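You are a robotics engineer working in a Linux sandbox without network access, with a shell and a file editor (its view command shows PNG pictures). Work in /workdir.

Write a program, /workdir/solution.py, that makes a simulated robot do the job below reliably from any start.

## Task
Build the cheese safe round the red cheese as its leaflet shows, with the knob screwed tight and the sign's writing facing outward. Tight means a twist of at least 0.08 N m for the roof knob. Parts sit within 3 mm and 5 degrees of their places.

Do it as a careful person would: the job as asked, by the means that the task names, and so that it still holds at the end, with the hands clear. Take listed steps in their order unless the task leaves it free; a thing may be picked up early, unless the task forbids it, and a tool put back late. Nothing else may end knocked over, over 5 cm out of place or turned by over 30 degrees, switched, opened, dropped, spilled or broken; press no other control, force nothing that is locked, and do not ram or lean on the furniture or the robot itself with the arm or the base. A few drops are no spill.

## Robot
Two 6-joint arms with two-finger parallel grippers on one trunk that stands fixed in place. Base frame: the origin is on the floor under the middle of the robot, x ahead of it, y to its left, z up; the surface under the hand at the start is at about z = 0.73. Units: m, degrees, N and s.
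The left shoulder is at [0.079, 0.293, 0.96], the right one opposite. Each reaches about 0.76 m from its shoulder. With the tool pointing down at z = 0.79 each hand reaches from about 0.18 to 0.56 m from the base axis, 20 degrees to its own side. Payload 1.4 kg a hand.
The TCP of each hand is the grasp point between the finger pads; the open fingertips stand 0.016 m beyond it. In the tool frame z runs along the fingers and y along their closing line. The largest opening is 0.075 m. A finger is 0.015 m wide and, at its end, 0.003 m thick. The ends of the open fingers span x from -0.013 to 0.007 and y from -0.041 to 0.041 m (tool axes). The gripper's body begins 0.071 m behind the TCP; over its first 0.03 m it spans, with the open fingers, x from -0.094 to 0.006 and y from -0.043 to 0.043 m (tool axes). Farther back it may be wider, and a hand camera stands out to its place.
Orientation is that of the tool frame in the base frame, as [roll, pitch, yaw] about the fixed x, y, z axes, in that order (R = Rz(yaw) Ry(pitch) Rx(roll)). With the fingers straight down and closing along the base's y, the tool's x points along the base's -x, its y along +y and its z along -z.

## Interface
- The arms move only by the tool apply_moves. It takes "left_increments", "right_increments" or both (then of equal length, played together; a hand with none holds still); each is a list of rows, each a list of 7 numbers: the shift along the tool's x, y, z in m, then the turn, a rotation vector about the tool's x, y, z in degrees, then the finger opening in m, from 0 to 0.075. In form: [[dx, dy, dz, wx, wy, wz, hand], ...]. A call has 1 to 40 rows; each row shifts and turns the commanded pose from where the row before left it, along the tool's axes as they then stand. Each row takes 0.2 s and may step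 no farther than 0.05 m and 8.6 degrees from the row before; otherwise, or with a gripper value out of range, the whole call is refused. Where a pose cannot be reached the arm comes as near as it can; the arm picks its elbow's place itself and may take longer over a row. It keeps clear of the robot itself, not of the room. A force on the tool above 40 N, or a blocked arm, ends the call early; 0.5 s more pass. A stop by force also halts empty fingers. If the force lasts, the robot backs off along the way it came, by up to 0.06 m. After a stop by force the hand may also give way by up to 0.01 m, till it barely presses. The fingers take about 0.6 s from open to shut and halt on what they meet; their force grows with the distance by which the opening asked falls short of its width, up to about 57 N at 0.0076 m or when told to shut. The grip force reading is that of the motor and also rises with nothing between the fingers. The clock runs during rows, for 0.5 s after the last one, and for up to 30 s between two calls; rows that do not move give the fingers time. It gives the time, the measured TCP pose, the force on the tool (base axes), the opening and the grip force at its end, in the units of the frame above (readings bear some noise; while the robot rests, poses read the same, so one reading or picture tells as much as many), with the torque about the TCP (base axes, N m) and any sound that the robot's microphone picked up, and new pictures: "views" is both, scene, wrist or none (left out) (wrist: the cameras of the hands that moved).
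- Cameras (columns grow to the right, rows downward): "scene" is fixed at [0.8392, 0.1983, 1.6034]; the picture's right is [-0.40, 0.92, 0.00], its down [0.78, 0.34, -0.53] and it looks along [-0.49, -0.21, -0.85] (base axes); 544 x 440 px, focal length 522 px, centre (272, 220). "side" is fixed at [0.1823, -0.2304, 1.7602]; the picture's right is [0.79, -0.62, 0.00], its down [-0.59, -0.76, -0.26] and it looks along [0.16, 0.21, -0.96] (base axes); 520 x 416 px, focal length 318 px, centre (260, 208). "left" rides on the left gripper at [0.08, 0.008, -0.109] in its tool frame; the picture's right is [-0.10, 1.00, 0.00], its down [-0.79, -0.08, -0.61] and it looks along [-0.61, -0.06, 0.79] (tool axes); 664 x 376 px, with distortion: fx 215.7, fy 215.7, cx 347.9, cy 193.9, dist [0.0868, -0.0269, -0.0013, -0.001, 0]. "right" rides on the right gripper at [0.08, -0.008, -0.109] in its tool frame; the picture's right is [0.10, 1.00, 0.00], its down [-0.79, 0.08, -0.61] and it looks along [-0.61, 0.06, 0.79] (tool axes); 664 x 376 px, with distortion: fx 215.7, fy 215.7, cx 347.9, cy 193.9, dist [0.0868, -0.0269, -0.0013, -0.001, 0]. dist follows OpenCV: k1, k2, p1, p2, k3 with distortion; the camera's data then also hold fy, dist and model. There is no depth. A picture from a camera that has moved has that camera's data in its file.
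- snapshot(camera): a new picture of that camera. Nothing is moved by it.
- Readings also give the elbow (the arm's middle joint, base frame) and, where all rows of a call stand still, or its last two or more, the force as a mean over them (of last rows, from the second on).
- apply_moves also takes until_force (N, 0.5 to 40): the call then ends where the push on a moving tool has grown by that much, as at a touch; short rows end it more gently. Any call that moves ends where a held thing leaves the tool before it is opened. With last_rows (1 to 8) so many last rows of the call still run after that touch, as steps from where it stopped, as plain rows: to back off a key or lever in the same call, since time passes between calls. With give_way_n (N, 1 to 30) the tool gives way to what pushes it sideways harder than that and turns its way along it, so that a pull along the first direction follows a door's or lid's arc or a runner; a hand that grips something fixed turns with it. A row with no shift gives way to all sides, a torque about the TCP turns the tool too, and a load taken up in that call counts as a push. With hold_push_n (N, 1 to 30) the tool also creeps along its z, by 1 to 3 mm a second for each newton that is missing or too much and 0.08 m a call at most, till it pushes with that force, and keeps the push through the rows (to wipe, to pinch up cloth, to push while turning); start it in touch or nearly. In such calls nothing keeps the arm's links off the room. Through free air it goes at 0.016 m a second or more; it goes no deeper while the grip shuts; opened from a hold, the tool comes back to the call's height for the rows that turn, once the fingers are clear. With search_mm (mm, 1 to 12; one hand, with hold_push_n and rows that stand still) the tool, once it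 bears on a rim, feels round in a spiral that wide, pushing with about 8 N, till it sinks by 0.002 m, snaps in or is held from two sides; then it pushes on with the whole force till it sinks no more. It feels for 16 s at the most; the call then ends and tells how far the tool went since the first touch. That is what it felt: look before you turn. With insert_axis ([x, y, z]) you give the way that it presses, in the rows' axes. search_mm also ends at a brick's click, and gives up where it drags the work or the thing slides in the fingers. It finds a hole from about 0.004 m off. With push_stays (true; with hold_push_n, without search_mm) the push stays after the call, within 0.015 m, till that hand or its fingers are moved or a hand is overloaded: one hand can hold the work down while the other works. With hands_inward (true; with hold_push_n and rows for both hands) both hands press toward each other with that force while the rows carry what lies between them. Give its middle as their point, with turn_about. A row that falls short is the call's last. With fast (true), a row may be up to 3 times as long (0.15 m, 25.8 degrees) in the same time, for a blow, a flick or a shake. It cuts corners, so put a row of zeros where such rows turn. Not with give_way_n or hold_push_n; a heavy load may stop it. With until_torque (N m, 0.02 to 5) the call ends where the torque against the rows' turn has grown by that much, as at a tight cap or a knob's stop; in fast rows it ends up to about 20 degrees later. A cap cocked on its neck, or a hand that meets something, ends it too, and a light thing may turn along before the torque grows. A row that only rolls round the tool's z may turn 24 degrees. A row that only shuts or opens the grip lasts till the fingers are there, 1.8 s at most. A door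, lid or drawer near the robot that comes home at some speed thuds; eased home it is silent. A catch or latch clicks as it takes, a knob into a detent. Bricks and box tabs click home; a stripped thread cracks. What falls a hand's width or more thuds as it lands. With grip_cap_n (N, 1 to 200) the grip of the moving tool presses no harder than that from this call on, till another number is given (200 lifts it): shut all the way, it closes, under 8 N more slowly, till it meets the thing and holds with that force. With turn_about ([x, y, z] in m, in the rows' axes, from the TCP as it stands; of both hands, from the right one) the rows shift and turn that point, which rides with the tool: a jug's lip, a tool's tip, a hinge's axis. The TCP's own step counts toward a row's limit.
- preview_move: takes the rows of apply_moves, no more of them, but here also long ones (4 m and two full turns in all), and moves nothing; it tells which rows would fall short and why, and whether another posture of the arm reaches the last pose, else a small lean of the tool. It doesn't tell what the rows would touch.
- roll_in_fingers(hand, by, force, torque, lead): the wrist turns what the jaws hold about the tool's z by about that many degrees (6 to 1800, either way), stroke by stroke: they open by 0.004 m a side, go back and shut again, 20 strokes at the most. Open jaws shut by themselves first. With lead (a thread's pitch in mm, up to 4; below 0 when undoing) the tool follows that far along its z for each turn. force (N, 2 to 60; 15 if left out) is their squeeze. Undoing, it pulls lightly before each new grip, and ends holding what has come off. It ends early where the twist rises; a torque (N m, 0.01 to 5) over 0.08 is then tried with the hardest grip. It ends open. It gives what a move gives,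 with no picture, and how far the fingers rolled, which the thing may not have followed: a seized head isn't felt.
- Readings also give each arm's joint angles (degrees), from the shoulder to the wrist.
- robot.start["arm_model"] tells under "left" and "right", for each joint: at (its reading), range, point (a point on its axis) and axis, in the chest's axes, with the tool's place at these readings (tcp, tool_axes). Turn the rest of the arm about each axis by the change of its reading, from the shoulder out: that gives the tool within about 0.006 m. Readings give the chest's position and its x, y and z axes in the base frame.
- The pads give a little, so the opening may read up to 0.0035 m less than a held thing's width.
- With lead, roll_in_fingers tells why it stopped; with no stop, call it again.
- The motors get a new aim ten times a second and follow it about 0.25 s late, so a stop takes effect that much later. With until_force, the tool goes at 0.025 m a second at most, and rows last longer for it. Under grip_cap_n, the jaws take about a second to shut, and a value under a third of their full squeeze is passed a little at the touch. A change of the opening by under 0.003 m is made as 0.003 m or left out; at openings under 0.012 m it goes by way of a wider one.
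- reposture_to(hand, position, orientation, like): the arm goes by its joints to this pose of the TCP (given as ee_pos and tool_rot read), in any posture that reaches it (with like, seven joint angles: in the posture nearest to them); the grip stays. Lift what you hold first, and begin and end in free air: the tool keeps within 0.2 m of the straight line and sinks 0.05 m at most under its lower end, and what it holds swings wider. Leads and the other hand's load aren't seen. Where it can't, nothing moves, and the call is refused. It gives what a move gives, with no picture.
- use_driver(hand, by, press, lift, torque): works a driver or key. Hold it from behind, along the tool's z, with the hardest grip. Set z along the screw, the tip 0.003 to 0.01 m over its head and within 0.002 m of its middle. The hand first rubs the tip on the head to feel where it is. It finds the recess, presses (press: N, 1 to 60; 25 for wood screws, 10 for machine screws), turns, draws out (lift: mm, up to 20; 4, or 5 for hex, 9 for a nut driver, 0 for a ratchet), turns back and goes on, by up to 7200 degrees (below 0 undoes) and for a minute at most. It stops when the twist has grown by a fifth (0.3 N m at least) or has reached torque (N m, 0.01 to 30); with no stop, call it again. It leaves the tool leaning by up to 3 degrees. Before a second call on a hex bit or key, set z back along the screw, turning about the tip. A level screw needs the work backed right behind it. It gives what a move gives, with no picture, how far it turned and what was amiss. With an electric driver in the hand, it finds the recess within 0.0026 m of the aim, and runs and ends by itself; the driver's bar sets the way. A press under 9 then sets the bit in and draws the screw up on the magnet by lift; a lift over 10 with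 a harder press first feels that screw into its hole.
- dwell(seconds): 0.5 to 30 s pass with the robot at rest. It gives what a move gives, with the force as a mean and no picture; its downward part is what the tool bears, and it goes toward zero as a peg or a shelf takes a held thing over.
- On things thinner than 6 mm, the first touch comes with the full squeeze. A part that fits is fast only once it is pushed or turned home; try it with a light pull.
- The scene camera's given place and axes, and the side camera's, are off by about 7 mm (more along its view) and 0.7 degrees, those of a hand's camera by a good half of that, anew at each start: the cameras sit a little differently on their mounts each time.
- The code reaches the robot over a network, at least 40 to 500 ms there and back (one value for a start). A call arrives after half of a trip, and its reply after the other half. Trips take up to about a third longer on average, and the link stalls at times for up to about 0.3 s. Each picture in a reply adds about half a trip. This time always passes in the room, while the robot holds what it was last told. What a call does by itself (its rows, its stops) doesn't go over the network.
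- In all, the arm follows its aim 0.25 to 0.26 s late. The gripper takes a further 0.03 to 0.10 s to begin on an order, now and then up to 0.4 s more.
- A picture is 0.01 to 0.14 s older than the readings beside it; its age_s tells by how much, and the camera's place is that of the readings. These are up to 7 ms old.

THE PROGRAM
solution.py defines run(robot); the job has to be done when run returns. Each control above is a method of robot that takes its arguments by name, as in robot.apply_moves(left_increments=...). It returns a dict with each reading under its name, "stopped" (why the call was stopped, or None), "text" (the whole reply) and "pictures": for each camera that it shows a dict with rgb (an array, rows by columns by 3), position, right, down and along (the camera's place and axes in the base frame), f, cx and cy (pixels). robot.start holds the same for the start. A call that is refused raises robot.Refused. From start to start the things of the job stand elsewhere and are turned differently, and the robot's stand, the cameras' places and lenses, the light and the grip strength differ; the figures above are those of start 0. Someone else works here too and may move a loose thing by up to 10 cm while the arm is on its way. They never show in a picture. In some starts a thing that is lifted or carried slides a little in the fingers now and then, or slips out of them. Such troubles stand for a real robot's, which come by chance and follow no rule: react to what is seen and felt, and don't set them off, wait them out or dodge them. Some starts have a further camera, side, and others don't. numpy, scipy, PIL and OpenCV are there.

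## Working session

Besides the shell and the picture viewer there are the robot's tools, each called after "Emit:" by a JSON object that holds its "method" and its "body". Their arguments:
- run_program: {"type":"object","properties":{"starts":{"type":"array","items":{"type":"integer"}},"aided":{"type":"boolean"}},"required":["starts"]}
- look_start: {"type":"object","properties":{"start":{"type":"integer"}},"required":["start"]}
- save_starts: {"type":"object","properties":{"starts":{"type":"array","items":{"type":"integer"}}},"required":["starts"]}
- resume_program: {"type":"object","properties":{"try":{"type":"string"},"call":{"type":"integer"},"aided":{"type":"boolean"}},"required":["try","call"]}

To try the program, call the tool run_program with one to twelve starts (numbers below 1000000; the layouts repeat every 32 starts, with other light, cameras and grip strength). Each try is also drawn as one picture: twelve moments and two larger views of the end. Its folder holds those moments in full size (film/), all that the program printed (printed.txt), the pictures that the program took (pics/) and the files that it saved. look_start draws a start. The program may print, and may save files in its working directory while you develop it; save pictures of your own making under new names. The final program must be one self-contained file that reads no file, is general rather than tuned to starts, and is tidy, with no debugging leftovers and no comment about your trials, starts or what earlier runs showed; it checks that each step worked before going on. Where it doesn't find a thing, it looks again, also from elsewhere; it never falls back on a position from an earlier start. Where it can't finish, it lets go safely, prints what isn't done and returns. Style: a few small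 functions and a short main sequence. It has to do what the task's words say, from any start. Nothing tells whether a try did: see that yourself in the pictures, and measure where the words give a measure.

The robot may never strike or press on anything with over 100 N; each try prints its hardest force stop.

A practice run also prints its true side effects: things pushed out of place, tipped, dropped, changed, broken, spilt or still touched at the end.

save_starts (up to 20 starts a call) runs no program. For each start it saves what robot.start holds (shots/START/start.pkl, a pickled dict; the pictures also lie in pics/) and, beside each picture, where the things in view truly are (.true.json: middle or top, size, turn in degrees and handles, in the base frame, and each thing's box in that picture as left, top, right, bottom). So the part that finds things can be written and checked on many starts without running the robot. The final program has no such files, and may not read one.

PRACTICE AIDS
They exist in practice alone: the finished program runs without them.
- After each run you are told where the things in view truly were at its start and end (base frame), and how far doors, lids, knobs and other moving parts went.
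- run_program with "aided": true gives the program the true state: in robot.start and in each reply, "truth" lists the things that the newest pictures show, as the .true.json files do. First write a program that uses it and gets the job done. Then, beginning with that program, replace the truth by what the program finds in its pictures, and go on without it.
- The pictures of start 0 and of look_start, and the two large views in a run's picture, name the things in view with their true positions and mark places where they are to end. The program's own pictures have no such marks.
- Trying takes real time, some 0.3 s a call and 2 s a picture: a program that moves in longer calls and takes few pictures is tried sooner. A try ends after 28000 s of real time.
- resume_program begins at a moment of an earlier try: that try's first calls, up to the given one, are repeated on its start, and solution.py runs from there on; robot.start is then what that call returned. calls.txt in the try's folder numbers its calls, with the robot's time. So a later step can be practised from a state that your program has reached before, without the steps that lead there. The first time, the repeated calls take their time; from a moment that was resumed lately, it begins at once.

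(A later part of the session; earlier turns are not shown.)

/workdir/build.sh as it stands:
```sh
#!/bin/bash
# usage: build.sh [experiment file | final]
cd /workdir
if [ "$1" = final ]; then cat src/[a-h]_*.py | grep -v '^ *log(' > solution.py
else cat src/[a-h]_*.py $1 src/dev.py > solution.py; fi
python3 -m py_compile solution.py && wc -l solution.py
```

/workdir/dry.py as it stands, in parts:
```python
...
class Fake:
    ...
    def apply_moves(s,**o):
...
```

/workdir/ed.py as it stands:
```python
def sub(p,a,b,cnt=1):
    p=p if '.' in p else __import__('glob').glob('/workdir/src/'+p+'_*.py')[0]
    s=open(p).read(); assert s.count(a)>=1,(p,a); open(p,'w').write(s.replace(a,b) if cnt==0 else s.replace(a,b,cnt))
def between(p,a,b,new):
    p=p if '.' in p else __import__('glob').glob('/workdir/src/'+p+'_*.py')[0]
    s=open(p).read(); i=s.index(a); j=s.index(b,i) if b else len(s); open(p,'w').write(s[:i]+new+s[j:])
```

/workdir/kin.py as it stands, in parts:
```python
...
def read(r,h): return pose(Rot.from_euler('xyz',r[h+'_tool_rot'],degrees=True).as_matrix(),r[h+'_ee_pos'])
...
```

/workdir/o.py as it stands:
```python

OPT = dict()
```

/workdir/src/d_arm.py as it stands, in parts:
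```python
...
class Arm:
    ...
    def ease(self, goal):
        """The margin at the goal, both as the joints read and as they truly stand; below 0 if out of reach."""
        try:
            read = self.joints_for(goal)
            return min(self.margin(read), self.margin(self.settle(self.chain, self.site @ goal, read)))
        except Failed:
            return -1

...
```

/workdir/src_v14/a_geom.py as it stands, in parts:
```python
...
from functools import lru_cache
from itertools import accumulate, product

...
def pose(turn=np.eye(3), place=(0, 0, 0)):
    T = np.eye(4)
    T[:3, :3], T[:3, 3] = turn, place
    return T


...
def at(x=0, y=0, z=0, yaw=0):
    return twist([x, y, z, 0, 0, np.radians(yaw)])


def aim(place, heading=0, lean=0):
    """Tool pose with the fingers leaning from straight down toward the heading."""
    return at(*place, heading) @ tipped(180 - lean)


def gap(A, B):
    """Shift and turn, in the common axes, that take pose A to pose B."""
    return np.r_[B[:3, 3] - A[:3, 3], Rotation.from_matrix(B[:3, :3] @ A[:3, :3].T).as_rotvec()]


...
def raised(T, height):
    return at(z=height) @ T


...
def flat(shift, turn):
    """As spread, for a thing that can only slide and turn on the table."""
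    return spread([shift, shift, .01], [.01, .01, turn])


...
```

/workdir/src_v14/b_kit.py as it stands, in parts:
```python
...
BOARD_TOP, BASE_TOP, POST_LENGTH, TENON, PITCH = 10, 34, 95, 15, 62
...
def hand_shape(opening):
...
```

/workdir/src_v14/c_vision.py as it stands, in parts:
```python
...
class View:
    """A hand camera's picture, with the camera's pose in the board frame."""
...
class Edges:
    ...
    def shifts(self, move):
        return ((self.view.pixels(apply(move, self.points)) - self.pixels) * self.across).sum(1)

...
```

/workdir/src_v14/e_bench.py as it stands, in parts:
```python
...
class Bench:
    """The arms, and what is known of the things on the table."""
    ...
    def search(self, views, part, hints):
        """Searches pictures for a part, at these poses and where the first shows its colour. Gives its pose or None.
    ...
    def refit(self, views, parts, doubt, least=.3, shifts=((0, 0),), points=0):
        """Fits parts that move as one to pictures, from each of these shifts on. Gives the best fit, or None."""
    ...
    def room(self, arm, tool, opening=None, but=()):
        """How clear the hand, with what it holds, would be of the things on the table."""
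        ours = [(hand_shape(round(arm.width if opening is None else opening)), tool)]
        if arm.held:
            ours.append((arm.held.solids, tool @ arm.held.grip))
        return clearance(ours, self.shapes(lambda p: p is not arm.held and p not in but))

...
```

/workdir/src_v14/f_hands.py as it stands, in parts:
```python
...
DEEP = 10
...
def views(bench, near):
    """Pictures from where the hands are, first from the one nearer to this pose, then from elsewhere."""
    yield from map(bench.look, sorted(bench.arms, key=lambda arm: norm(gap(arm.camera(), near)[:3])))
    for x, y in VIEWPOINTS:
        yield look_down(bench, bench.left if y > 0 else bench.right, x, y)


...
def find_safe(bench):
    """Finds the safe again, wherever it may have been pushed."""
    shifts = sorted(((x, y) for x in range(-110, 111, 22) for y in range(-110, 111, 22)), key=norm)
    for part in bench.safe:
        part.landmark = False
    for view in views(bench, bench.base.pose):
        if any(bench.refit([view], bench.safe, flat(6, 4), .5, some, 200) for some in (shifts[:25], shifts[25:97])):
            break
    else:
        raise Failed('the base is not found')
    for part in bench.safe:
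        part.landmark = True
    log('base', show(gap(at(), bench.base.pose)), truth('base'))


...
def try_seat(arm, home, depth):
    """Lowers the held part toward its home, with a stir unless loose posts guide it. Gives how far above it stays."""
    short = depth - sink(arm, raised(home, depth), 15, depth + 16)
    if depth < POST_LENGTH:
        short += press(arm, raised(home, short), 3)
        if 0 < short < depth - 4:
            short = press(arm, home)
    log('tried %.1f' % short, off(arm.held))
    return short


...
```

```bash
cd /workdir && cat t60.py | head -40; grep -h "\] base \[" runs/04[78]*/dev.log runs/05[124]*/dev.log | cut -c1-120 | tail -45
```

```text
import re,glob,sys,numpy as np
np.set_printoptions(precision=1,suppress=True,linewidth=200)
name=sys.argv[1]
for d in sorted(sum([glob.glob('runs/%s_start*'%r) for r in sys.argv[2:]],[])):
    step=None; rec=[]
    def flush():
        if step and step.startswith(name) and rec:
            tries=[r for r in rec if r[0]=='t']; fol=[r for r in rec if r[0]=='f']
            if len(tries)>1 or any(np.abs(f[2][:2]).max()>2.5 for f in fol if f[2] is not None):
                print(d[5:],step,'tries',len(tries),' | '.join('%s tb%s k%d'%(f[1],f[2],f[3]) for f in fol[:3]))
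            tot.append(len(tries))
    tot=globals().setdefault('tot',[])
    for l in open(d+'/dev.log'):
        t=l.split('] ',1)[-1].strip()
        if t.startswith('====='): flush(); step=t[6:].split(' call')[0]; rec=[]
        elif t.startswith('tried'): rec.append(('t',))
        elif t.startswith('follow'):
            a=[np.array(x.split(),float) for x in re.findall(r'\[([^\]]*)\]',t)]
            ms=re.findall(r'(\d\.\d\d)/(\d+)',t); m=t.split(' m ')[1][:4]
            k=[i for i,x in enumerate(ms) if x[0]==m]
            rec.append(('f',a[0][[0,1,2,3,4]],a[1] if len(a)>1 else None,k[0] if k else -1))
print(np.bincount(tot))
[58] base [-60.15  66.11  -0.     0.     0.    -0.71] [([-71.0, 67.0, 24.0], -91.0, 0)]
[24] base [ 0.04 -0.76 -0.   -0.    0.   -0.04] [([-10.0, 0.0, 24.0], -90.0, 0)]
[95] base [-33.96  37.22   0.     0.     0.     0.18] [([-45.0, 38.0, 24.0], -90.0, 0)]
[54] base [-63.81  70.33  -0.     0.    -0.    -0.22] [([-75.0, 71.0, 24.0], -90.0, 0)]
[62] base [ 0.3  -0.37 -0.   -0.    0.    0.01] [([-10.0, 0.0, 24.0], -90.0, 0)]
[80] base [ 0.15 -0.51 -0.   -0.    0.   -0.09] [([-11.0, 0.0, 24.0], -90.0, 0)]
[100] base [ 0.23 -0.56 -0.   -0.    0.   -0.05] [([-11.0, 0.0, 24.0], -90.0, 0)]
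[120] base [ 0.04 -0.42 -0.   -0.    0.   -0.1 ] [([-11.0, 0.0, 24.0], -90.0, 0)]
[140] base [ 0.05 -0.35 -0.   -0.    0.   -0.06] [([-11.0, 0.0, 24.0], -90.0, 0)]
[157] base [ 0.08 -0.28 -0.   -0.    0.   -0.02] [([-11.0, 0.0, 24.0], -90.0, 0)]
[178] base [-0.35  0.86 -0.   -0.    0.    0.02] [([-11.0, 0.0, 24.0], -90.0, 0)]
[36] base [-0.01 -0.8  -0.   -0.    0.   -0.  ] [([-10.0, 0.0, 24.0], -90.0, 0)]
[80] base [-24.54  26.39  -0.     0.     0.    -0.46] [([-35.0, 27.0, 24.0], -90.0, 0)]
[62] base [-54.5   60.17   0.     0.     0.    -1.6 ] [([-65.0, 61.0, 24.0], -92.0, 0)]
[89] base [-24.09  26.64  -0.    -0.     0.    -1.16] [([-35.0, 27.0, 24.0], -91.0, 0)]
[61] base [-29.39  32.55   0.    -0.     0.    -0.14] [([-40.0, 33.0, 24.0], -90.0, 0)]
[61] base [-22.23  24.54   0.    -0.     0.    -0.43] [([-33.0, 25.0, 24.0], -90.0, 0)]
[89] base [-54.29  63.04   0.     0.     0.    -0.46] [([-65.0, 64.0, 24.0], -90.0, 0)]
[62] base [-55.43  62.08  -0.     0.     0.    -0.57] [([-66.0, 63.0, 24.0], -91.0, 0)]
[91] base [-52.8   59.17   0.    -0.    -0.    -1.17] [([-64.0, 60.0, 24.0], -91.0, 0)]
[89] base [-55.    60.94  -0.    -0.    -0.    -1.8 ] [([-65.0, 62.0, 24.0], -92.0, 0)]
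[83] base [-24.93  27.61   0.    -0.     0.    -0.44] [([-36.0, 28.0, 24.0], -90.0, 0)]
[63] base [-24.13  26.92   0.     0.     0.    -0.29] [([-35.0, 27.0, 24.0], -90.0, 0)]
[91] base [-58.11  65.29  -0.     0.     0.    -0.27] [([-69.0, 66.0, 24.0], -90.0, 0)]
[58] base [-64.1   71.26  -0.     0.     0.    -1.31] [([-75.0, 72.0, 24.0], -91.0, 0)]
[89] base [-31.29  35.62  -0.     0.     0.    -1.46] [([-42.0, 36.0, 24.0], -91.0, 0)]
[135] base [-31.07  36.17  -0.     0.     0.01  -1.24] [([-42.0, 36.0, 24.0], -91.0, 0)]
[58] base [-35.46  39.21   0.     0.    -0.    -1.2 ] [([-46.0, 40.0, 24.0], -91.0, 0)]
[94] base [-60.52  69.22  -0.     0.     0.    -1.48] [([-71.0, 70.0, 24.0], -91.0, 0)]
[60] base [-32.91  36.82   0.    -0.     0.    -0.63] [([-44.0, 37.0, 24.0], -91.0, 0)]
[94] base [-61.83  68.97   0.     0.    -0.    -1.17] [([-73.0, 70.0, 24.0], -91.0, 0)]
[86] base [-63.34  72.58   0.    -0.     0.    -1.23] [([-74.0, 73.0, 24.0], -91.0, 0)]
[93] base [-59.69  67.91   0.     0.    -0.    -1.57] [([-70.0, 69.0, 24.0], -92.0, 0)]
[62] base [-34.13  37.19   0.    -0.     0.     0.14] [([-45.0, 37.0, 24.0], -90.0, 0)]
[105] base [-34.02  37.46   0.    -0.     0.     0.24] [([-45.0, 37.0, 24.0], -90.0, 0)]
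[93] base [-58.84  67.31  -0.     0.     0.    -0.94] [([-69.0, 68.0, 24.0], -91.0, 0)]
[37] base [-0.12 -0.71  0.   -0.    0.    0.  ] [([-10.0, 0.0, 24.0], -90.0, 0)]
[109] base [-63.9   73.7    0.     0.    -0.     0.09] [([-75.0, 74.0, 24.0], -90.0, 0)]
[50] base [ 0.22  0.15 -0.    0.    0.    0.06] [([-10.0, 0.0, 24.0], -90.0, 0)]
[68] base [ 0.34 -0.07 -0.    0.    0.    0.03] [([-10.0, 0.0, 24.0], -90.0, 0)]
[118] base [-35.54  38.57   0.     0.     0.    -0.1 ] [([-46.0, 39.0, 24.0], -90.0, 0)]
[691] base [ 1.82 -0.24  0.02  0.   -0.02 -4.37] [([-10.0, 0.0, 24.0], -90.0, 0)]
[60] base [-63.76  71.48   0.    -0.     0.    -0.89] [([-75.0, 72.0, 24.0], -91.0, 0)]
[60] base [-61.61  70.57  -0.    -0.     0.    -0.69] [([-72.0, 71.0, 24.0], -91.0, 0)]
[108] base [-62.33  70.1    0.     0.    -0.    -0.84] [([-72.0, 71.0, 24.0], -91.0, 0)]
```

```bash
cd /workdir && cat > e1.py <<'E'
from ed import *
sub('a', "from itertools import accumulate, product", "from itertools import accumulate, pairwise, product")
sub('f', '''    """Finds the safe again, wherever it may have been pushed."""''', '''    """Finds the safe again, wherever it may have been pushed, in two pictures at a time."""''')
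sub('f', """    for view in views(bench, bench.base.pose):
        if any(bench.refit([view], bench.safe, flat(6, 4), .5, some, 200) for some in (shifts[:25], shifts[25:97])):
""", """    for pair in pairwise(views(bench, bench.base.pose)):
        if any(bench.refit(pair, bench.safe, flat(6, 4), .5, some, 400) for some in (shifts[:25], shifts[25:97])):
""")
sub('f', """    if depth < POST_LENGTH:
        short += press""", """    if depth < DEEP or short > 1 and depth < POST_LENGTH:
        short += press""")
E
python3 e1.py && ./build.sh o.py && cat pv.py | head -30; grep -n "picture 1[34][0-9]" runs/054_start156/dev.log | tr '\n' ' '
```

```text
1648 solution.py
# viewer: pv.py rundir n1 n2 ... [-c cols] [-s scale] [-r crop] [-n (no marks)]
import sys,pickle,argparse,os,glob,cv2,numpy as np
p=argparse.ArgumentParser();p.add_argument('run');p.add_argument('n',nargs='+');p.add_argument('-c',type=int,default=2);p.add_argument('-s',type=float,default=1);p.add_argument('-r');p.add_argument('-x',action='store_true');p.add_argument('-o',default='/workdir/v/a.png')
a=p.parse_args()
run=a.run if os.path.isdir(a.run) else sorted(glob.glob('/workdir/runs/'+a.run+'*'))[0]
ns=[]
for s in a.n:
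    if '-' in s: x,y=map(int,s.split('-')); ns+=list(range(x,y+1))
    else: ns.append(int(s))
ims=[]
for n in ns:
    im=cv2.imread(f'{run}/p{n:03d}.png')
    if im is None: continue
    x0=y0=0
    if a.r: x0,y0,x1,y1=map(int,a.r.split(',')); im=im[y0:y1,x0:x1]
    im=cv2.resize(im,None,fx=a.s,fy=a.s,interpolation=cv2.INTER_CUBIC)
    f=f'{run}/m{n:03d}.pkl'
    if os.path.exists(f) and not a.x:
        last={}
        for who,px,w in pickle.load(open(f,'rb')): last[who]=(px,w)
        for who,(px,w) in last.items():
            for (u,v),k in zip(px,w):
                c=((0,255,0) if who.startswith('look') else (255,255,0)) if k>.15 else (255,0,255)
                u=int(round((u-x0+.5)*a.s-.5)); v=int(round((v-y0+.5)*a.s-.5))
                if 0<=u<im.shape[1] and 0<=v<im.shape[0]:
                    if a.s>=2: cv2.rectangle(im,(u,v),(u+1,v+1),c,-1)
                    else: im[v,u]=c
    cv2.putText(im,str(n),(3,14),0,.5,(0,255,255),1)
    ims.append(im)
while len(ims)%a.c: ims.append(0*ims[0])
1365:[593] picture 130 left 1369:[594] picture 131 left 1376:[596] picture 132 left 1383:[599] picture 133 left 1388:[601] picture 134 left 1392:[603] picture 135 left 1400:[607] picture 136 left 1405:[608] picture 137 right 1441:[624] picture 138 left 1446:[625] picture 139 right 1536:[665] picture 140 left 1540:[666] picture 141 right 1585:[691] picture 142 left 1589:[692] picture 143 left 1599:[696] picture 144 left 1606:[699] picture 145 left 1613:[702] picture 146 left 1617:[704] picture 147 left 1625:[708] picture 148 left 1630:[709] picture 149 right 
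```

```bash
cd /workdir && export OMP_NUM_THREADS=1 && cat > t71.py <<'E'
import sys,pickle,types,os,glob,cv2,numpy as np,time
src=''.join(open(f).read() for f in sorted(glob.glob('/workdir/src/[a-h]_*.py')))
G={'log':lambda *a:None,'__name__':'x'}; exec(src,G); globals().update({k:v for k,v in G.items() if k[0]!='_'})
np.set_printoptions(precision=1,suppress=True,linewidth=200)
class S: start=pickle.load(open('/workdir/shots/0/start.pkl','rb'))
def load(run,n):
    s=pickle.load(open(f'{run}/s{n:03d}.pkl','rb')); return s,View(dict(rgb=cv2.imread(f'{run}/p{n:03d}.png')[...,::-1],**s['lens']),s['camera'])
shifts = sorted(((x, y) for x in range(-110, 111, 22) for y in range(-110, 111, 22)), key=norm)
def test(run,n,m):
    s,a=load(run,n); _,b=load(run,m); out=[]
    for vs in ([a],[a,b]):
        bench=Bench(S)
        for p,(nm,T,lm,g) in zip(bench.parts,s['parts']): p.pose,p.landmark=T,lm
        bench.hands=lambda:[(hand_shape(round(w,1)),T) for w,T in s['hands']]
        c=bench.base.pose[:2,3]; bench.safe=[p for p in bench.parts[1:] if p.pose is not None and p.landmark and norm(p.pose[:2,3]-c)<100]
        T0=bench.base.pose; t=time.time()
        f=bench.refit(vs,bench.safe,flat(6,4),.5,shifts[:25],200*len(vs)); g=gap(T0,bench.base.pose)
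        out.append('%s %s'%(f and 'm%.2f n%d'%(f.match,f.count),np.r_[g[:2],np.degrees(g[5])]))
    print(run[-12:],n,m,len(bench.safe),' | '.join(out),'%.0fs'%(time.time()-t),flush=True)
run='runs/054_start156'
for n,m in ((142,141),(130,129),(126,129),(144,141),(98,99),(92,91)): test(run,n,m)
E
timeout 500 python3 t71.py
```

```text
Traceback (most recent call last):
  File "/workdir/t71.py", line 21, in <module>
    for n,m in ((142,141),(130,129),(126,129),(144,141),(98,99),(92,91)): test(run,n,m)
                                                                          ~~~~^^^^^^^^^
  File "/workdir/t71.py", line 17, in test
    f=bench.refit(vs,bench.safe,flat(6,4),.5,shifts[:25],200*len(vs)); g=gap(T0,bench.base.pose)
  File "<string>", line 843, in refit
IndexError: list index out of range
```

```bash
cd /workdir && cp solution.py /tmp/keep_dev.py && cat > solution.py <<'E'
import numpy as np
def run(robot):
    def go(rows):
        r = robot.apply_moves(left_increments=[[*x, 0, 0, 0, .075] for x in rows], views='none')
        print(np.round(r['left_ee_pos'], 3), r['stopped'], [l[:200] for l in r['text'].split('\n') if 'reach' in l])
    go([[0, 0, -.02]] * 3)
    go([[-.04, 0, 0]] * 8)
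    for _ in range(4):
        go([[.03, 0, 0]])
    go([[-.04, 0, 0]] * 5 + [[.04, 0, 0]] * 5)
E
```

```text
(no output)
```

Emit:
{"method": "run_program", "body": {"starts": [156], "aided": true}}

```text
start 156: the program ran to its end; ended at 7 s after 7 calls; force stops 0; side effects: none; picture: runs/055_start156/film.png
truly, at the start (base frame, m): corner post middle [0.505, 0.185, 0.802], turned -90.0 degrees; corner post middle [0.505, 0.127, 0.802], turned 0.0 degrees; corner post middle [0.505, 0.069, 0.802], turned -90.0 degrees; corner post middle [0.505, 0.011, 0.802], turned -180.0 degrees; fly screen middle [0.265, 0.13, 0.79], turned -90.0 degrees; fly screen middle [0.311, 0.13, 0.79], turned -90.0 degrees; fly screen middle [0.357, 0.13, 0.79], turned -90.0 degrees; fly screen middle [0.403, 0.13, 0.79], turned -90.0 degrees; cheese dish middle [0.29, -0.275, 0.75], turned -90.0 degrees; waxed cheese truckle middle [0.306, -0.469, 0.751], turned -1.0 degrees; cheese safe roof middle [0.465, -0.34, 0.763], turned -90.0 degrees; slate sign middle [0.26, -0.005, 0.765], turned -90.0 degrees; roof knob middle [0.246, -0.192, 0.755], turned 78.0 degrees; cheese safe base middle [0.425, -0.122, 0.754], turned -90.0 degrees; green work board middle [0.39, -0.11, 0.745], turned -90.0 degrees; cheese safe leaflet middle [0.707, -0.161, 0.863], turned -99.0 degrees
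truly, at the end (base frame, m): corner post middle [0.505, 0.185, 0.802], turned -90.0 degrees; corner post middle [0.505, 0.127, 0.802], turned 0.0 degrees; corner post middle [0.505, 0.069, 0.802], turned -90.0 degrees; corner post middle [0.505, 0.011, 0.802], turned -180.0 degrees; fly screen middle [0.265, 0.13, 0.79], turned -90.0 degrees; fly screen middle [0.311, 0.13, 0.79], turned -90.0 degrees; fly screen middle [0.357, 0.13, 0.79], turned -90.0 degrees; fly screen middle [0.403, 0.13, 0.79], turned -90.0 degrees; cheese dish middle [0.29, -0.275, 0.75], turned -90.0 degrees; waxed cheese truckle middle [0.306, -0.469, 0.751], turned -1.0 degrees; cheese safe roof middle [0.465, -0.34, 0.763], turned -90.0 degrees; slate sign middle [0.26, -0.005, 0.765], turned -90.0 degrees; roof knob middle [0.246, -0.192, 0.755], turned 78.0 degrees; cheese safe base middle [0.425, -0.122, 0.754], turned -90.0 degrees; green work board middle [0.39, -0.11, 0.745], turned -90.0 degrees; cheese safe leaflet middle [0.707, -0.161, 0.863], turned -99.0 degrees
[0.288 0.421 1.035] None ['left hand out of reach, approached as far as the arm can: row 3 (row 3: joint 4 at its end (1 is at the shoulder); short by 0.022 m and 0.0 degrees)']
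[0.308 0.424 1.034] None ['left hand out of reach, approached as far as the arm can: row 1 (row 1: joint 4 at its end (1 is at the shoulder); short by 0.021 m and 0.0 degrees)']
[0.278 0.423 1.034] None []
[0.249 0.422 1.035] None []
[0.219 0.423 1.036] None []
[0.189 0.421 1.033] None []
[0.324 0.421 1.032] None ['left hand out of reach, approached as far as the arm can: row 4 (row 4: joint 4 at its end (1 is at the shoulder); short by 0.022 m and 0.0 degrees)']
```

```bash
cd /workdir && cp final_v2.py solution.py
```

```text
(no output)
```

```bash
cd /workdir && export OMP_NUM_THREADS=1 && python3 - <<'E'
import re,glob,numpy as np,collections
st=collections.defaultdict(list)
for f in glob.glob('runs/04[01478]*/dev.log')+glob.glob('runs/03[5-9]*/dev.log')+glob.glob('runs/05[24]*/dev.log'):
    step=None;sink=None
    for l in open(f):
        if '=====' in l: step=l.split()[2]
        m=re.search(r'\] sink \[(.*?)\]',l)
        if m: sink=float(m[1].split()[2])
        m=re.search(r'\] tried (\S+) true',l)
        if m and step in('post','sign','roof','knob','dish'):
            d=dict(post=15,sign=16,roof=6.5,knob=7,dish=5)[step]
            st[step].append((d+sink,float(m[1])))
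for k,v in st.items():
    v=np.array(v); a=v[v[:,0]>=3]; print(k,'tries',len(v),'not home after sink',len(a),'home after stir',(a[:,1]<3).sum())
E
sed -i 's/if p.pose is not None and p.landmark and norm/if p.pose is not None and (p.landmark or p is bench.base or p.pose[2,3]>30) and p.name!="sign" and norm/' t71.py && timeout 500 python3 t71.py
cat > t72.py <<'E'
import sys,pickle,types,glob,numpy as np
src=''.join(open(f).read() for f in sorted(glob.glob('/workdir/src/[a-h]_*.py')))
m=types.ModuleType('<run_path>'); m.log=lambda *a:None; exec(src,m.__dict__); sys.modules['<run_path>']=m
globals().update({k:v for k,v in m.__dict__.items() if k[0]!='_'})
for run in ('054_start156','052_start1148','047_start1052','052_start1144','047_start1048','052_start1152'):
    bench=pickle.load(open(f'runs/{run}/ck_sign.pkl','rb'))[0]
    print(run)
    for arm in bench.arms:
        out=[]
        for lean in (40,45,50,55):
            g=aim((0,0,37),0,lean)@at(z=-8); T=bench.base.pose@at(-89,0,18)@g; R=at(-32,252,13)@g
            out.append('%d: ease %.0f/%.0f room %.1f rack %.0f'%(lean,arm.ease(T),arm.ease(raised(T,39)),bench.room(arm,T,71,[bench.sign]),min(arm.ease(R),arm.ease(raised(R,40)))))
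        print('  ',arm.side[0],' | '.join(out))
E
python3 t72.py
```

```text
dish tries 78 not home after sink 1 home after stir 1
post tries 459 not home after sink 172 home after stir 19
roof tries 76 not home after sink 2 home after stir 1
knob tries 76 not home after sink 9 home after stir 9
sign tries 127 not home after sink 25 home after stir 6
054_start156 142 141 13 m0.58 n433 [ 3.1  0.9 -3.7] | m0.65 n1231 [0.6 1.6 0.1] 17s
054_start156 130 129 13 m0.66 n285 [0.6 0.5 0.5] | m0.67 n1102 [-0.6  1.2 -0.2] 17s
054_start156 126 129 13 m0.62 n636 [-0.4  0.6 -0.2] | m0.65 n1457 [-0.6  1.4  0.1] 19s
054_start156 144 141 13 m0.64 n436 [-1.6 -1.6  3.1] | m0.61 n1273 [-1.3  0.5  4.1] 15s
054_start156 98 99 12 m0.76 n231 [-0.5 -1.4 -0.2] | m0.72 n1064 [ 0.4 -1.3 -0.1] 17s
054_start156 92 91 11 m0.67 n618 [-1.7 -0.9  0.2] | m0.65 n1318 [-0.4 -0.5 -0.1] 16s
054_start156
   l 40: ease 11/17 room -2.1 rack 39 | 45: ease 8/9 room 4.4 rack 34 | 50: ease 6/6 room 8.8 rack 30 | 55: ease 5/5 room 9.5 rack 27
   r 40: ease 15/20 room -2.1 rack 44 | 45: ease 12/13 room 4.4 rack 49 | 50: ease 10/10 room 8.8 rack 46 | 55: ease 9/9 room 9.5 rack 41
052_start1148
   l 40: ease 11/18 room -2.2 rack 39 | 45: ease 8/10 room 4.3 rack 34 | 50: ease 5/6 room 8.6 rack 30 | 55: ease 4/5 room 9.3 rack 27
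   r 40: ease 16/20 room -2.2 rack 44 | 45: ease 12/13 room 4.3 rack 50 | 50: ease 10/10 room 8.6 rack 46 | 55: ease 9/9 room 9.3 rack 41
047_start1052
   l 40: ease 11/18 room -2.0 rack 39 | 45: ease 8/10 room 4.5 rack 34 | 50: ease 6/7 room 8.8 rack 30 | 55: ease 5/6 room 9.4 rack 27
   r 40: ease 16/20 room -2.0 rack 44 | 45: ease 13/14 room 4.5 rack 49 | 50: ease 10/11 room 8.8 rack 46 | 55: ease 10/10 room 9.4 rack 41
052_start1144
   l 40: ease 20/23 room -2.8 rack 40 | 45: ease 17/17 room 3.7 rack 36 | 50: ease 15/15 room 8.8 rack 32 | 55: ease 14/15 room 9.2 rack 28
   r 40: ease 14/18 room -2.8 rack 42 | 45: ease 11/12 room 3.7 rack 48 | 50: ease 8/9 room 8.8 rack 44 | 55: ease 8/8 room 9.2 rack 40
047_start1048
   l 40: ease 19/22 room -1.9 rack 40 | 45: ease 16/17 room 4.6 rack 36 | 50: ease 14/14 room 8.5 rack 32 | 55: ease 13/13 room 9.3 rack 28
   r 40: ease 14/18 room -1.9 rack 42 | 45: ease 11/12 room 4.6 rack 48 | 50: ease 9/9 room 8.5 rack 44 | 55: ease 9/8 room 9.3 rack 40
052_start1152
   l 40: ease 37/39 room -1.6 rack 41 | 45: ease 34/34 room 4.9 rack 36 | 50: ease 32/32 room 8.7 rack 32 | 55: ease 32/31 room 9.4 rack 28
   r 40: ease 32/36 room -1.6 rack -1 | 45: ease 29/30 room 4.9 rack -1 | 50: ease 27/28 room 8.7 rack -1 | 55: ease 26/27 room 9.4 rack -1
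```

```bash
cd /workdir; wc -l src/*.py; cat src/f_hands.py
```

```text
  187 src/a_geom.py
   71 src/b_kit.py
  165 src/c_vision.py
  280 src/d_arm.py
  123 src/dev.py
  223 src/e_bench.py
  313 src/f_hands.py
  252 src/g_steps.py
   32 src/h_main.py
 1646 total


# ---------------------------------------------------------------- handling

SPIRAL = np.array([(np.cos(2.4 * k) * k ** .5, np.sin(2.4 * k) * k ** .5) for k in range(15)]) * 1.1
DEEP = 10
VIEWPOINTS = [(-190, -260), (-190, 130), (-190, -60), (-60, 190), (-60, -330), (-170, 300), (-40, -100), (-170, -400)]
ROUND = range(0, 360, 30)


def stand_by(bench, arm, *busy):
    """Puts the arm aside of the other hand and of these poses of it, where its camera sees the safe."""
    x, y = bench.base.pose[:2, 3]
    aside = max(225, *[arm.sign * (T[1, 3] - y) + 215 for T in (bench.other(arm).tool(), *busy)])
    goal = arm.within_reach(aim((x - 40, y + arm.sign * aside, 160), -30 * arm.sign, 35), 8)
    if goal is None or norm(gap(arm.tool(), goal)[:3]) > 35:
        bench.travel(arm, goal)
    if arm.opening:
        arm.fingers(0)


def look_down(bench, arm, x, y):
    """A picture from above this place, or from as near as the arm comes."""
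    goal = arm.within_reach(aim((x, y, 210), 0, 5), 8)
    if goal is not None:
        if norm(gap(bench.other(arm).tool(), goal)[:2]) < 220:
            stand_by(bench, bench.other(arm), goal)
        arm.opening = 75
        bench.travel(arm, goal)
    return bench.look(arm)


def views(bench, near):
    """Pictures from where the hands are, first from the one nearer to this pose, then from elsewhere."""
    yield from map(bench.look, sorted(bench.arms, key=lambda arm: norm(gap(arm.camera(), near)[:3])))
    for x, y in VIEWPOINTS:
        yield look_down(bench, bench.left if y > 0 else bench.right, x, y)


def locate(bench, part):
    """Finds a part where it was last seen, taken from or taken to, or anywhere else.

    If it was seen from afar, or may have tipped over, a second picture from above has to bear this out.
    """
    last, hints = part.pose, [T for T in (part.pose, part.source, part.goal) if T is not None]
    if last is not None:
        x, y, _ = apply(last, part.middle)
        hints += [part.resting(pose(last[:3, :3]), x, y, z) for z in bench.supports(part, x, y)]
    part.landmark = False
    for view in views(bench, hints[0] if hints else at(y=-100)):
        found = bench.search([view], part, hints)
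        if found is not None and (len(part.rests) > 1 or norm(gap(view.camera, found)[:3]) > 370):
            part.pose, (x, y, _) = found, apply(found, part.middle)
            above = look_down(bench, bench.nearest(part)[0], x, y)
            found = bench.search([above, view], part, [found, *bench.guesses(part, x, y)])
        part.pose = last if found is None else found
        if found is not None:
            return
    raise Failed('the %s is not found' % part.name)


def find_safe(bench):
    """Finds the safe again, wherever it may have been pushed, in two pictures at a time."""
    shifts = sorted(((x, y) for x in range(-110, 111, 22) for y in range(-110, 111, 22)), key=norm)
    for part in bench.safe:
        part.landmark = False
    for pair in pairwise(views(bench, bench.base.pose)):
        if any(bench.refit(pair, bench.safe, flat(6, 4), .5, some, 400) for some in (shifts[:25], shifts[25:97])):
            break
    else:
        raise Failed('the base is not found')
    for part in bench.safe:
        part.landmark = True
    log('base', show(gap(at(), bench.base.pose)), truth('base'))


def best_grip(bench, arms, part, grips, seats, opening, rise, margin=2):
    """The arm (rather the first), the tool pose in the part's frame and the seat that are easiest and most clear."""
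    known = {}

    def merit(arm, T, rise):
        key = arm.side, rise, (T.round(2) + 0).tobytes()
        if key not in known:
            ease = min(arm.ease(T), arm.ease(raised(T, rise)))
            room = bench.room(arm, T, opening, [part]) if ease > margin else -1
            lean = 180 - tilt(T)
            known[key] = min(ease, 16, 4 * ease - 18) + 2 * min(room, 10) - .1 * lean if room > 1.5 else -99
        return known[key]

    def misses(arm, T):
        return sum(arm is other and norm(gap(tried, T) / spread(60, 20)) < 1 for other, tried in part.tried)
    best, least = None, -99
    for arm in arms:
        for grip in grips:
            here, penalty = merit(arm, part.pose @ grip, 40), 4 * misses(arm, part.pose @ grip)
            for seat in seats if here - penalty > least else ():
                there, turn = merit(arm, seat @ grip, rise), np.degrees(norm(gap(part.pose, seat)[3:]))
                both = min(here, there) + .01 * (here + there) - 1e-3 * turn - penalty
                if both > least and there > -99:
                    best, least = (arm, grip, seat), both
        least += 8 * (best is not None)
    log('grip', part.name, *(best[0].side, best[1][:3, 3].round(), 'lean %.0f' % (180 - tilt(best[1])), 'head %.0f %.0f' % tuple(np.degrees(np.arctan2(-(T @ best[1])[0, 1], (T @ best[1])[1, 1])) for T in (part.pose, best[2])), 'merit %.0f' % (least - 8 * (len(arms) - list(arms).index(best[0])))) if best else ())
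    if best is None:
        raise Awkward('no way to hold the ' + part.name)
    return best


def close_in(bench, arm, goal):
    """Brings the tool to the goal in free air, and checks it in a picture."""
    arm.slide(goal)
    arm.steady()
    bench.look(arm)
    if norm(gap(arm.tool(), goal)[:3]) > 1.2:
        arm.correct(goal)


def pick(bench, arm, part, grip, width):
    """Grips the part, which is that wide, with the tool at this pose in its frame, and lifts it."""
    arm.opening = min(width + 20, 75)
    for _ in range(3):
        hover = raised(part.pose @ grip, 40)
        bench.travel(arm, hover)
        if not bench.sees(bench.look(arm), part):
            part.landmark = False
            raise Failed('the %s is not where it was' % part.name)
        log('hover', part.name, show(gap(hover, raised(part.pose @ grip, 40))), off(part))
        if norm(gap(hover, part.pose @ grip)[:2]) < 5:
            break
    close_in(bench, arm, part.pose @ grip)
    arm.fingers(0, grip_cap_n=part.squeeze)
    log('gripped', part.name, arm.width)
    if not max(width - 4, 1) < arm.width < width + 4:
        part.landmark = False
        raise Failed('the fingers missed the ' + part.name)
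    bench.look(arm)
    arm.held, part.landmark, part.source, part.width = part, False, part.pose, arm.width
    part.grip = inv(arm.tool()) @ part.pose
    arm.slide(raised(arm.aimed(), 35), pace=6)
    bench.follow([bench.look(arm)], arm, turned=False)


def holding(arm, place, force=0):
    """The command that keeps the held part at this pose while it presses down with that force."""
    return arm.pressing(place @ inv(arm.held.grip), force * DOWN, place[:3, 3])


def sink(arm, mouth, above, below):
    """Lowers the held part from above this pose, step by step, till it stops. Gives how far under the pose that is."""
    aimed, height, step = raised(mouth, above), np.inf, 10
    top = holding(arm, aimed)
    way, drift = line(arm.command, top, 8) + arm.shake_out(top), np.zeros(2)
    while step > .1:
        start, aimed = aimed, at(*-drift, -step) @ aimed
        arm.play(way + [holding(arm, T) for T in line(start, aimed, 2.6 + step / 5)])
        miss, level = gap(mouth, arm.held.pose), aimed[2, 3] - mouth[2, 3]
        before, height = height, miss[2]
        log('   step', show(miss), 'level %.0f' % level)
        if abs(before - height) < .4 * step and height - level > (6 if height < 2.5 else 11):
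            break
        way, drift = [], .7 * miss[:2].clip(-3, 3) * (height > 1.5)
        step = min(5 + max(-height - 4, 0) / 2, level + below)
    log('sink', show(miss), 'level %.0f' % level, off(arm.held))
    return -height


def press(arm, place, stir=0):
    """Presses the held part toward this pose, stirring it by that much. Gives how far above the pose it stays."""
    low = raised(place, -3)
    end = holding(arm, low, 3)
    circle = [holding(arm, at(stir * np.cos(a), stir * np.sin(a)) @ low, 3) for a in np.arange(0, 7, 1.2) if stir]
    arm.play(line(arm.command, end, 4) + circle + [end])
    log('press', show(gap(place, arm.held.pose)))
    return arm.held.pose[2, 3] - place[2, 3]


def feel_rim(arm, mouth):
    """Sets the held part down beside its hole, which tells how far it reaches down from the fingers."""
    sunk = sink(arm, mouth @ at(*arm.held.beside), 22, 26)
    arm.held.pose = raised(arm.held.pose, sunk)
    arm.held.grip = inv(arm.tool()) @ arm.held.pose
    log('rim %.1f' % sunk)


def try_seat(arm, home, depth):
    """Lowers the held part toward its home, with a stir unless loose posts guide it. Gives how far above it stays."""
    short = depth - sink(arm, raised(home, depth), 15, depth + 16)
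    if depth < DEEP or short > 1 and depth < POST_LENGTH:
        short += press(arm, raised(home, short), 3)
        if 0 < short < depth - 4:
            short = press(arm, home)
    log('tried %.1f' % short, off(arm.held))
    return short


def set_down(arm, home):
    """Sets the held part down on a level place till it lands close to its home. Tells whether it did."""
    lead = np.zeros(2)
    for _ in range(5):
        sink(arm, at(*lead) @ home, 15, 7)
        miss = gap(home, arm.held.pose)[:2]
        log('tried %.1f' % norm(miss))
        if norm(miss) < .6 * arm.held.slack:
            return True
        lead -= miss / 3
    return False


def try_round(bench, arm, host, seat, depth, offsets):
    """Looks, feels for the rim and tries these offsets from the seat. Tells whether the held part went home."""
    arm.play(line(arm.command, holding(arm, raised(host.pose @ seat, depth + 22)), 8))
    arm.steady()
    pictures, seen = bench.watch(arm)
    bench.follow(pictures, arm)
    if not seen and host is bench.base:
        raise Failed('the base is not where it was')
    if not depth:
        return set_down(arm, host.pose @ seat)
    if depth >= DEEP and host is bench.base:
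        feel_rim(arm, raised(host.pose @ seat, depth))
    for x, y in offsets:
        short = try_seat(arm, host.pose @ at(x, y) @ seat, depth)
        if depth < DEEP and short > 3:
            bench.follow([bench.look(arm)], arm)
            short = gap(host.pose @ seat, arm.held.pose)[2]
            log('tried %.1f' % short, 'seen')
        if short < min(3, depth - 3):
            return True
        if short < depth - 6:
            break
    return False


def insert(bench, arm, host, seat, depth):
    """Puts the held part down into its seat, which is given in the host's frame and that deep."""
    bench.travel(arm, raised(host.pose @ seat, depth + 23) @ inv(arm.held.grip))
    for offsets in np.split(SPIRAL, 3) * 2:
        with suppress(Stopped):
            if try_round(bench, arm, host, seat, depth, offsets):
                arm.play(line(arm.command, holding(arm, arm.held.pose, 1), 10))
                return
    raise Failed('the %s does not go in' % arm.held.name)


def lift(arm, *heights):
    """Raises the hand by the first of these heights that it reaches, or else as well as it can."""
    rises = [raised(arm.tool(), height) for height in heights]
    goal = next((T for T in rises if arm.ease(T) > 1), arm.within_reach(rises[-1]))
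    if goal is not None:
        arm.slide(goal)


def let_go(arm):
    """Opens the fingers, at first only a little so as not to flick the part, and lifts the hand off."""
    arm.held = None
    for opening in arm.width + np.array([4, 21]):
        arm.fingers(min(opening, 75))
    lift(arm, 45, 35)


def check_seated(bench, arm, part, seat, depth):
    """Makes sure by pictures that the part is at its seat; it then counts as a piece of the safe."""
    pictures, _ = bench.watch(arm)
    doubt = spread(.6, .4) if depth >= DEEP else spread([1.5, 1.5, 3 if depth else .5], 1.5)
    part.pose = bench.base.pose @ seat
    fit = bench.refit(pictures, [part], doubt, .3 if depth >= DEEP else .4)
    log('settled', part.name, fit and fit.match, show(gap(bench.base.pose @ seat, part.pose)), off(part))
    rise = apply(part.pose - bench.base.pose @ seat, part.corners)[:, 2]
    part.landmark = fit is not None and abs(rise).max() < 3 and norm(fit.twist[3:]) < np.radians(4.5)
    if not part.landmark or norm(fit.twist[:2]) > part.slack:
        raise Failed('the %s is not seated' % part.name)
    bench.safe.append(part)


def install(bench, part, arms, grips, width, seats, depth=0, host=None, margin=2):
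    """Takes the part to the easiest of the seats, which are that deep and given in the frame of the base or host."""
    host = host or bench.base
    if not part.landmark:
        locate(bench, part)
    homes = [host.pose @ seat for seat in seats]
    arm, grip, home = best_grip(bench, arms, part, grips, homes, min(width + 20, 75), depth + 23, margin)
    seat, part.goal = inv(host.pose) @ home, home
    part.tried.append((arm, part.pose @ grip))
    stand_by(bench, bench.other(arm), part.pose @ grip, home @ grip)
    pick(bench, arm, part, grip, width)
    insert(bench, arm, host, seat, depth)
    let_go(arm)
    if host is bench.base:
        check_seated(bench, arm, part, seat, depth)
    else:
        locate(bench, part)


def put_back(bench, arm):
    arm.fingers(0)
    with suppress(Stopped):
        lift(arm, 20)
    arm.steady()
    insert(bench, arm, bench.board, arm.held.source, arm.held.sunk)


def free_hands(bench):
    """After a mishap: puts back what a hand still holds, and lifts the hands off."""
    for arm in bench.arms:
        with suppress(Failed):
            arm.relax()
            if arm.held:
                put_back(bench, arm)
        for _ in range(3):
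            with suppress(Failed):
                arm.relax()
                let_go(arm)
                arm.steady()
                break
```

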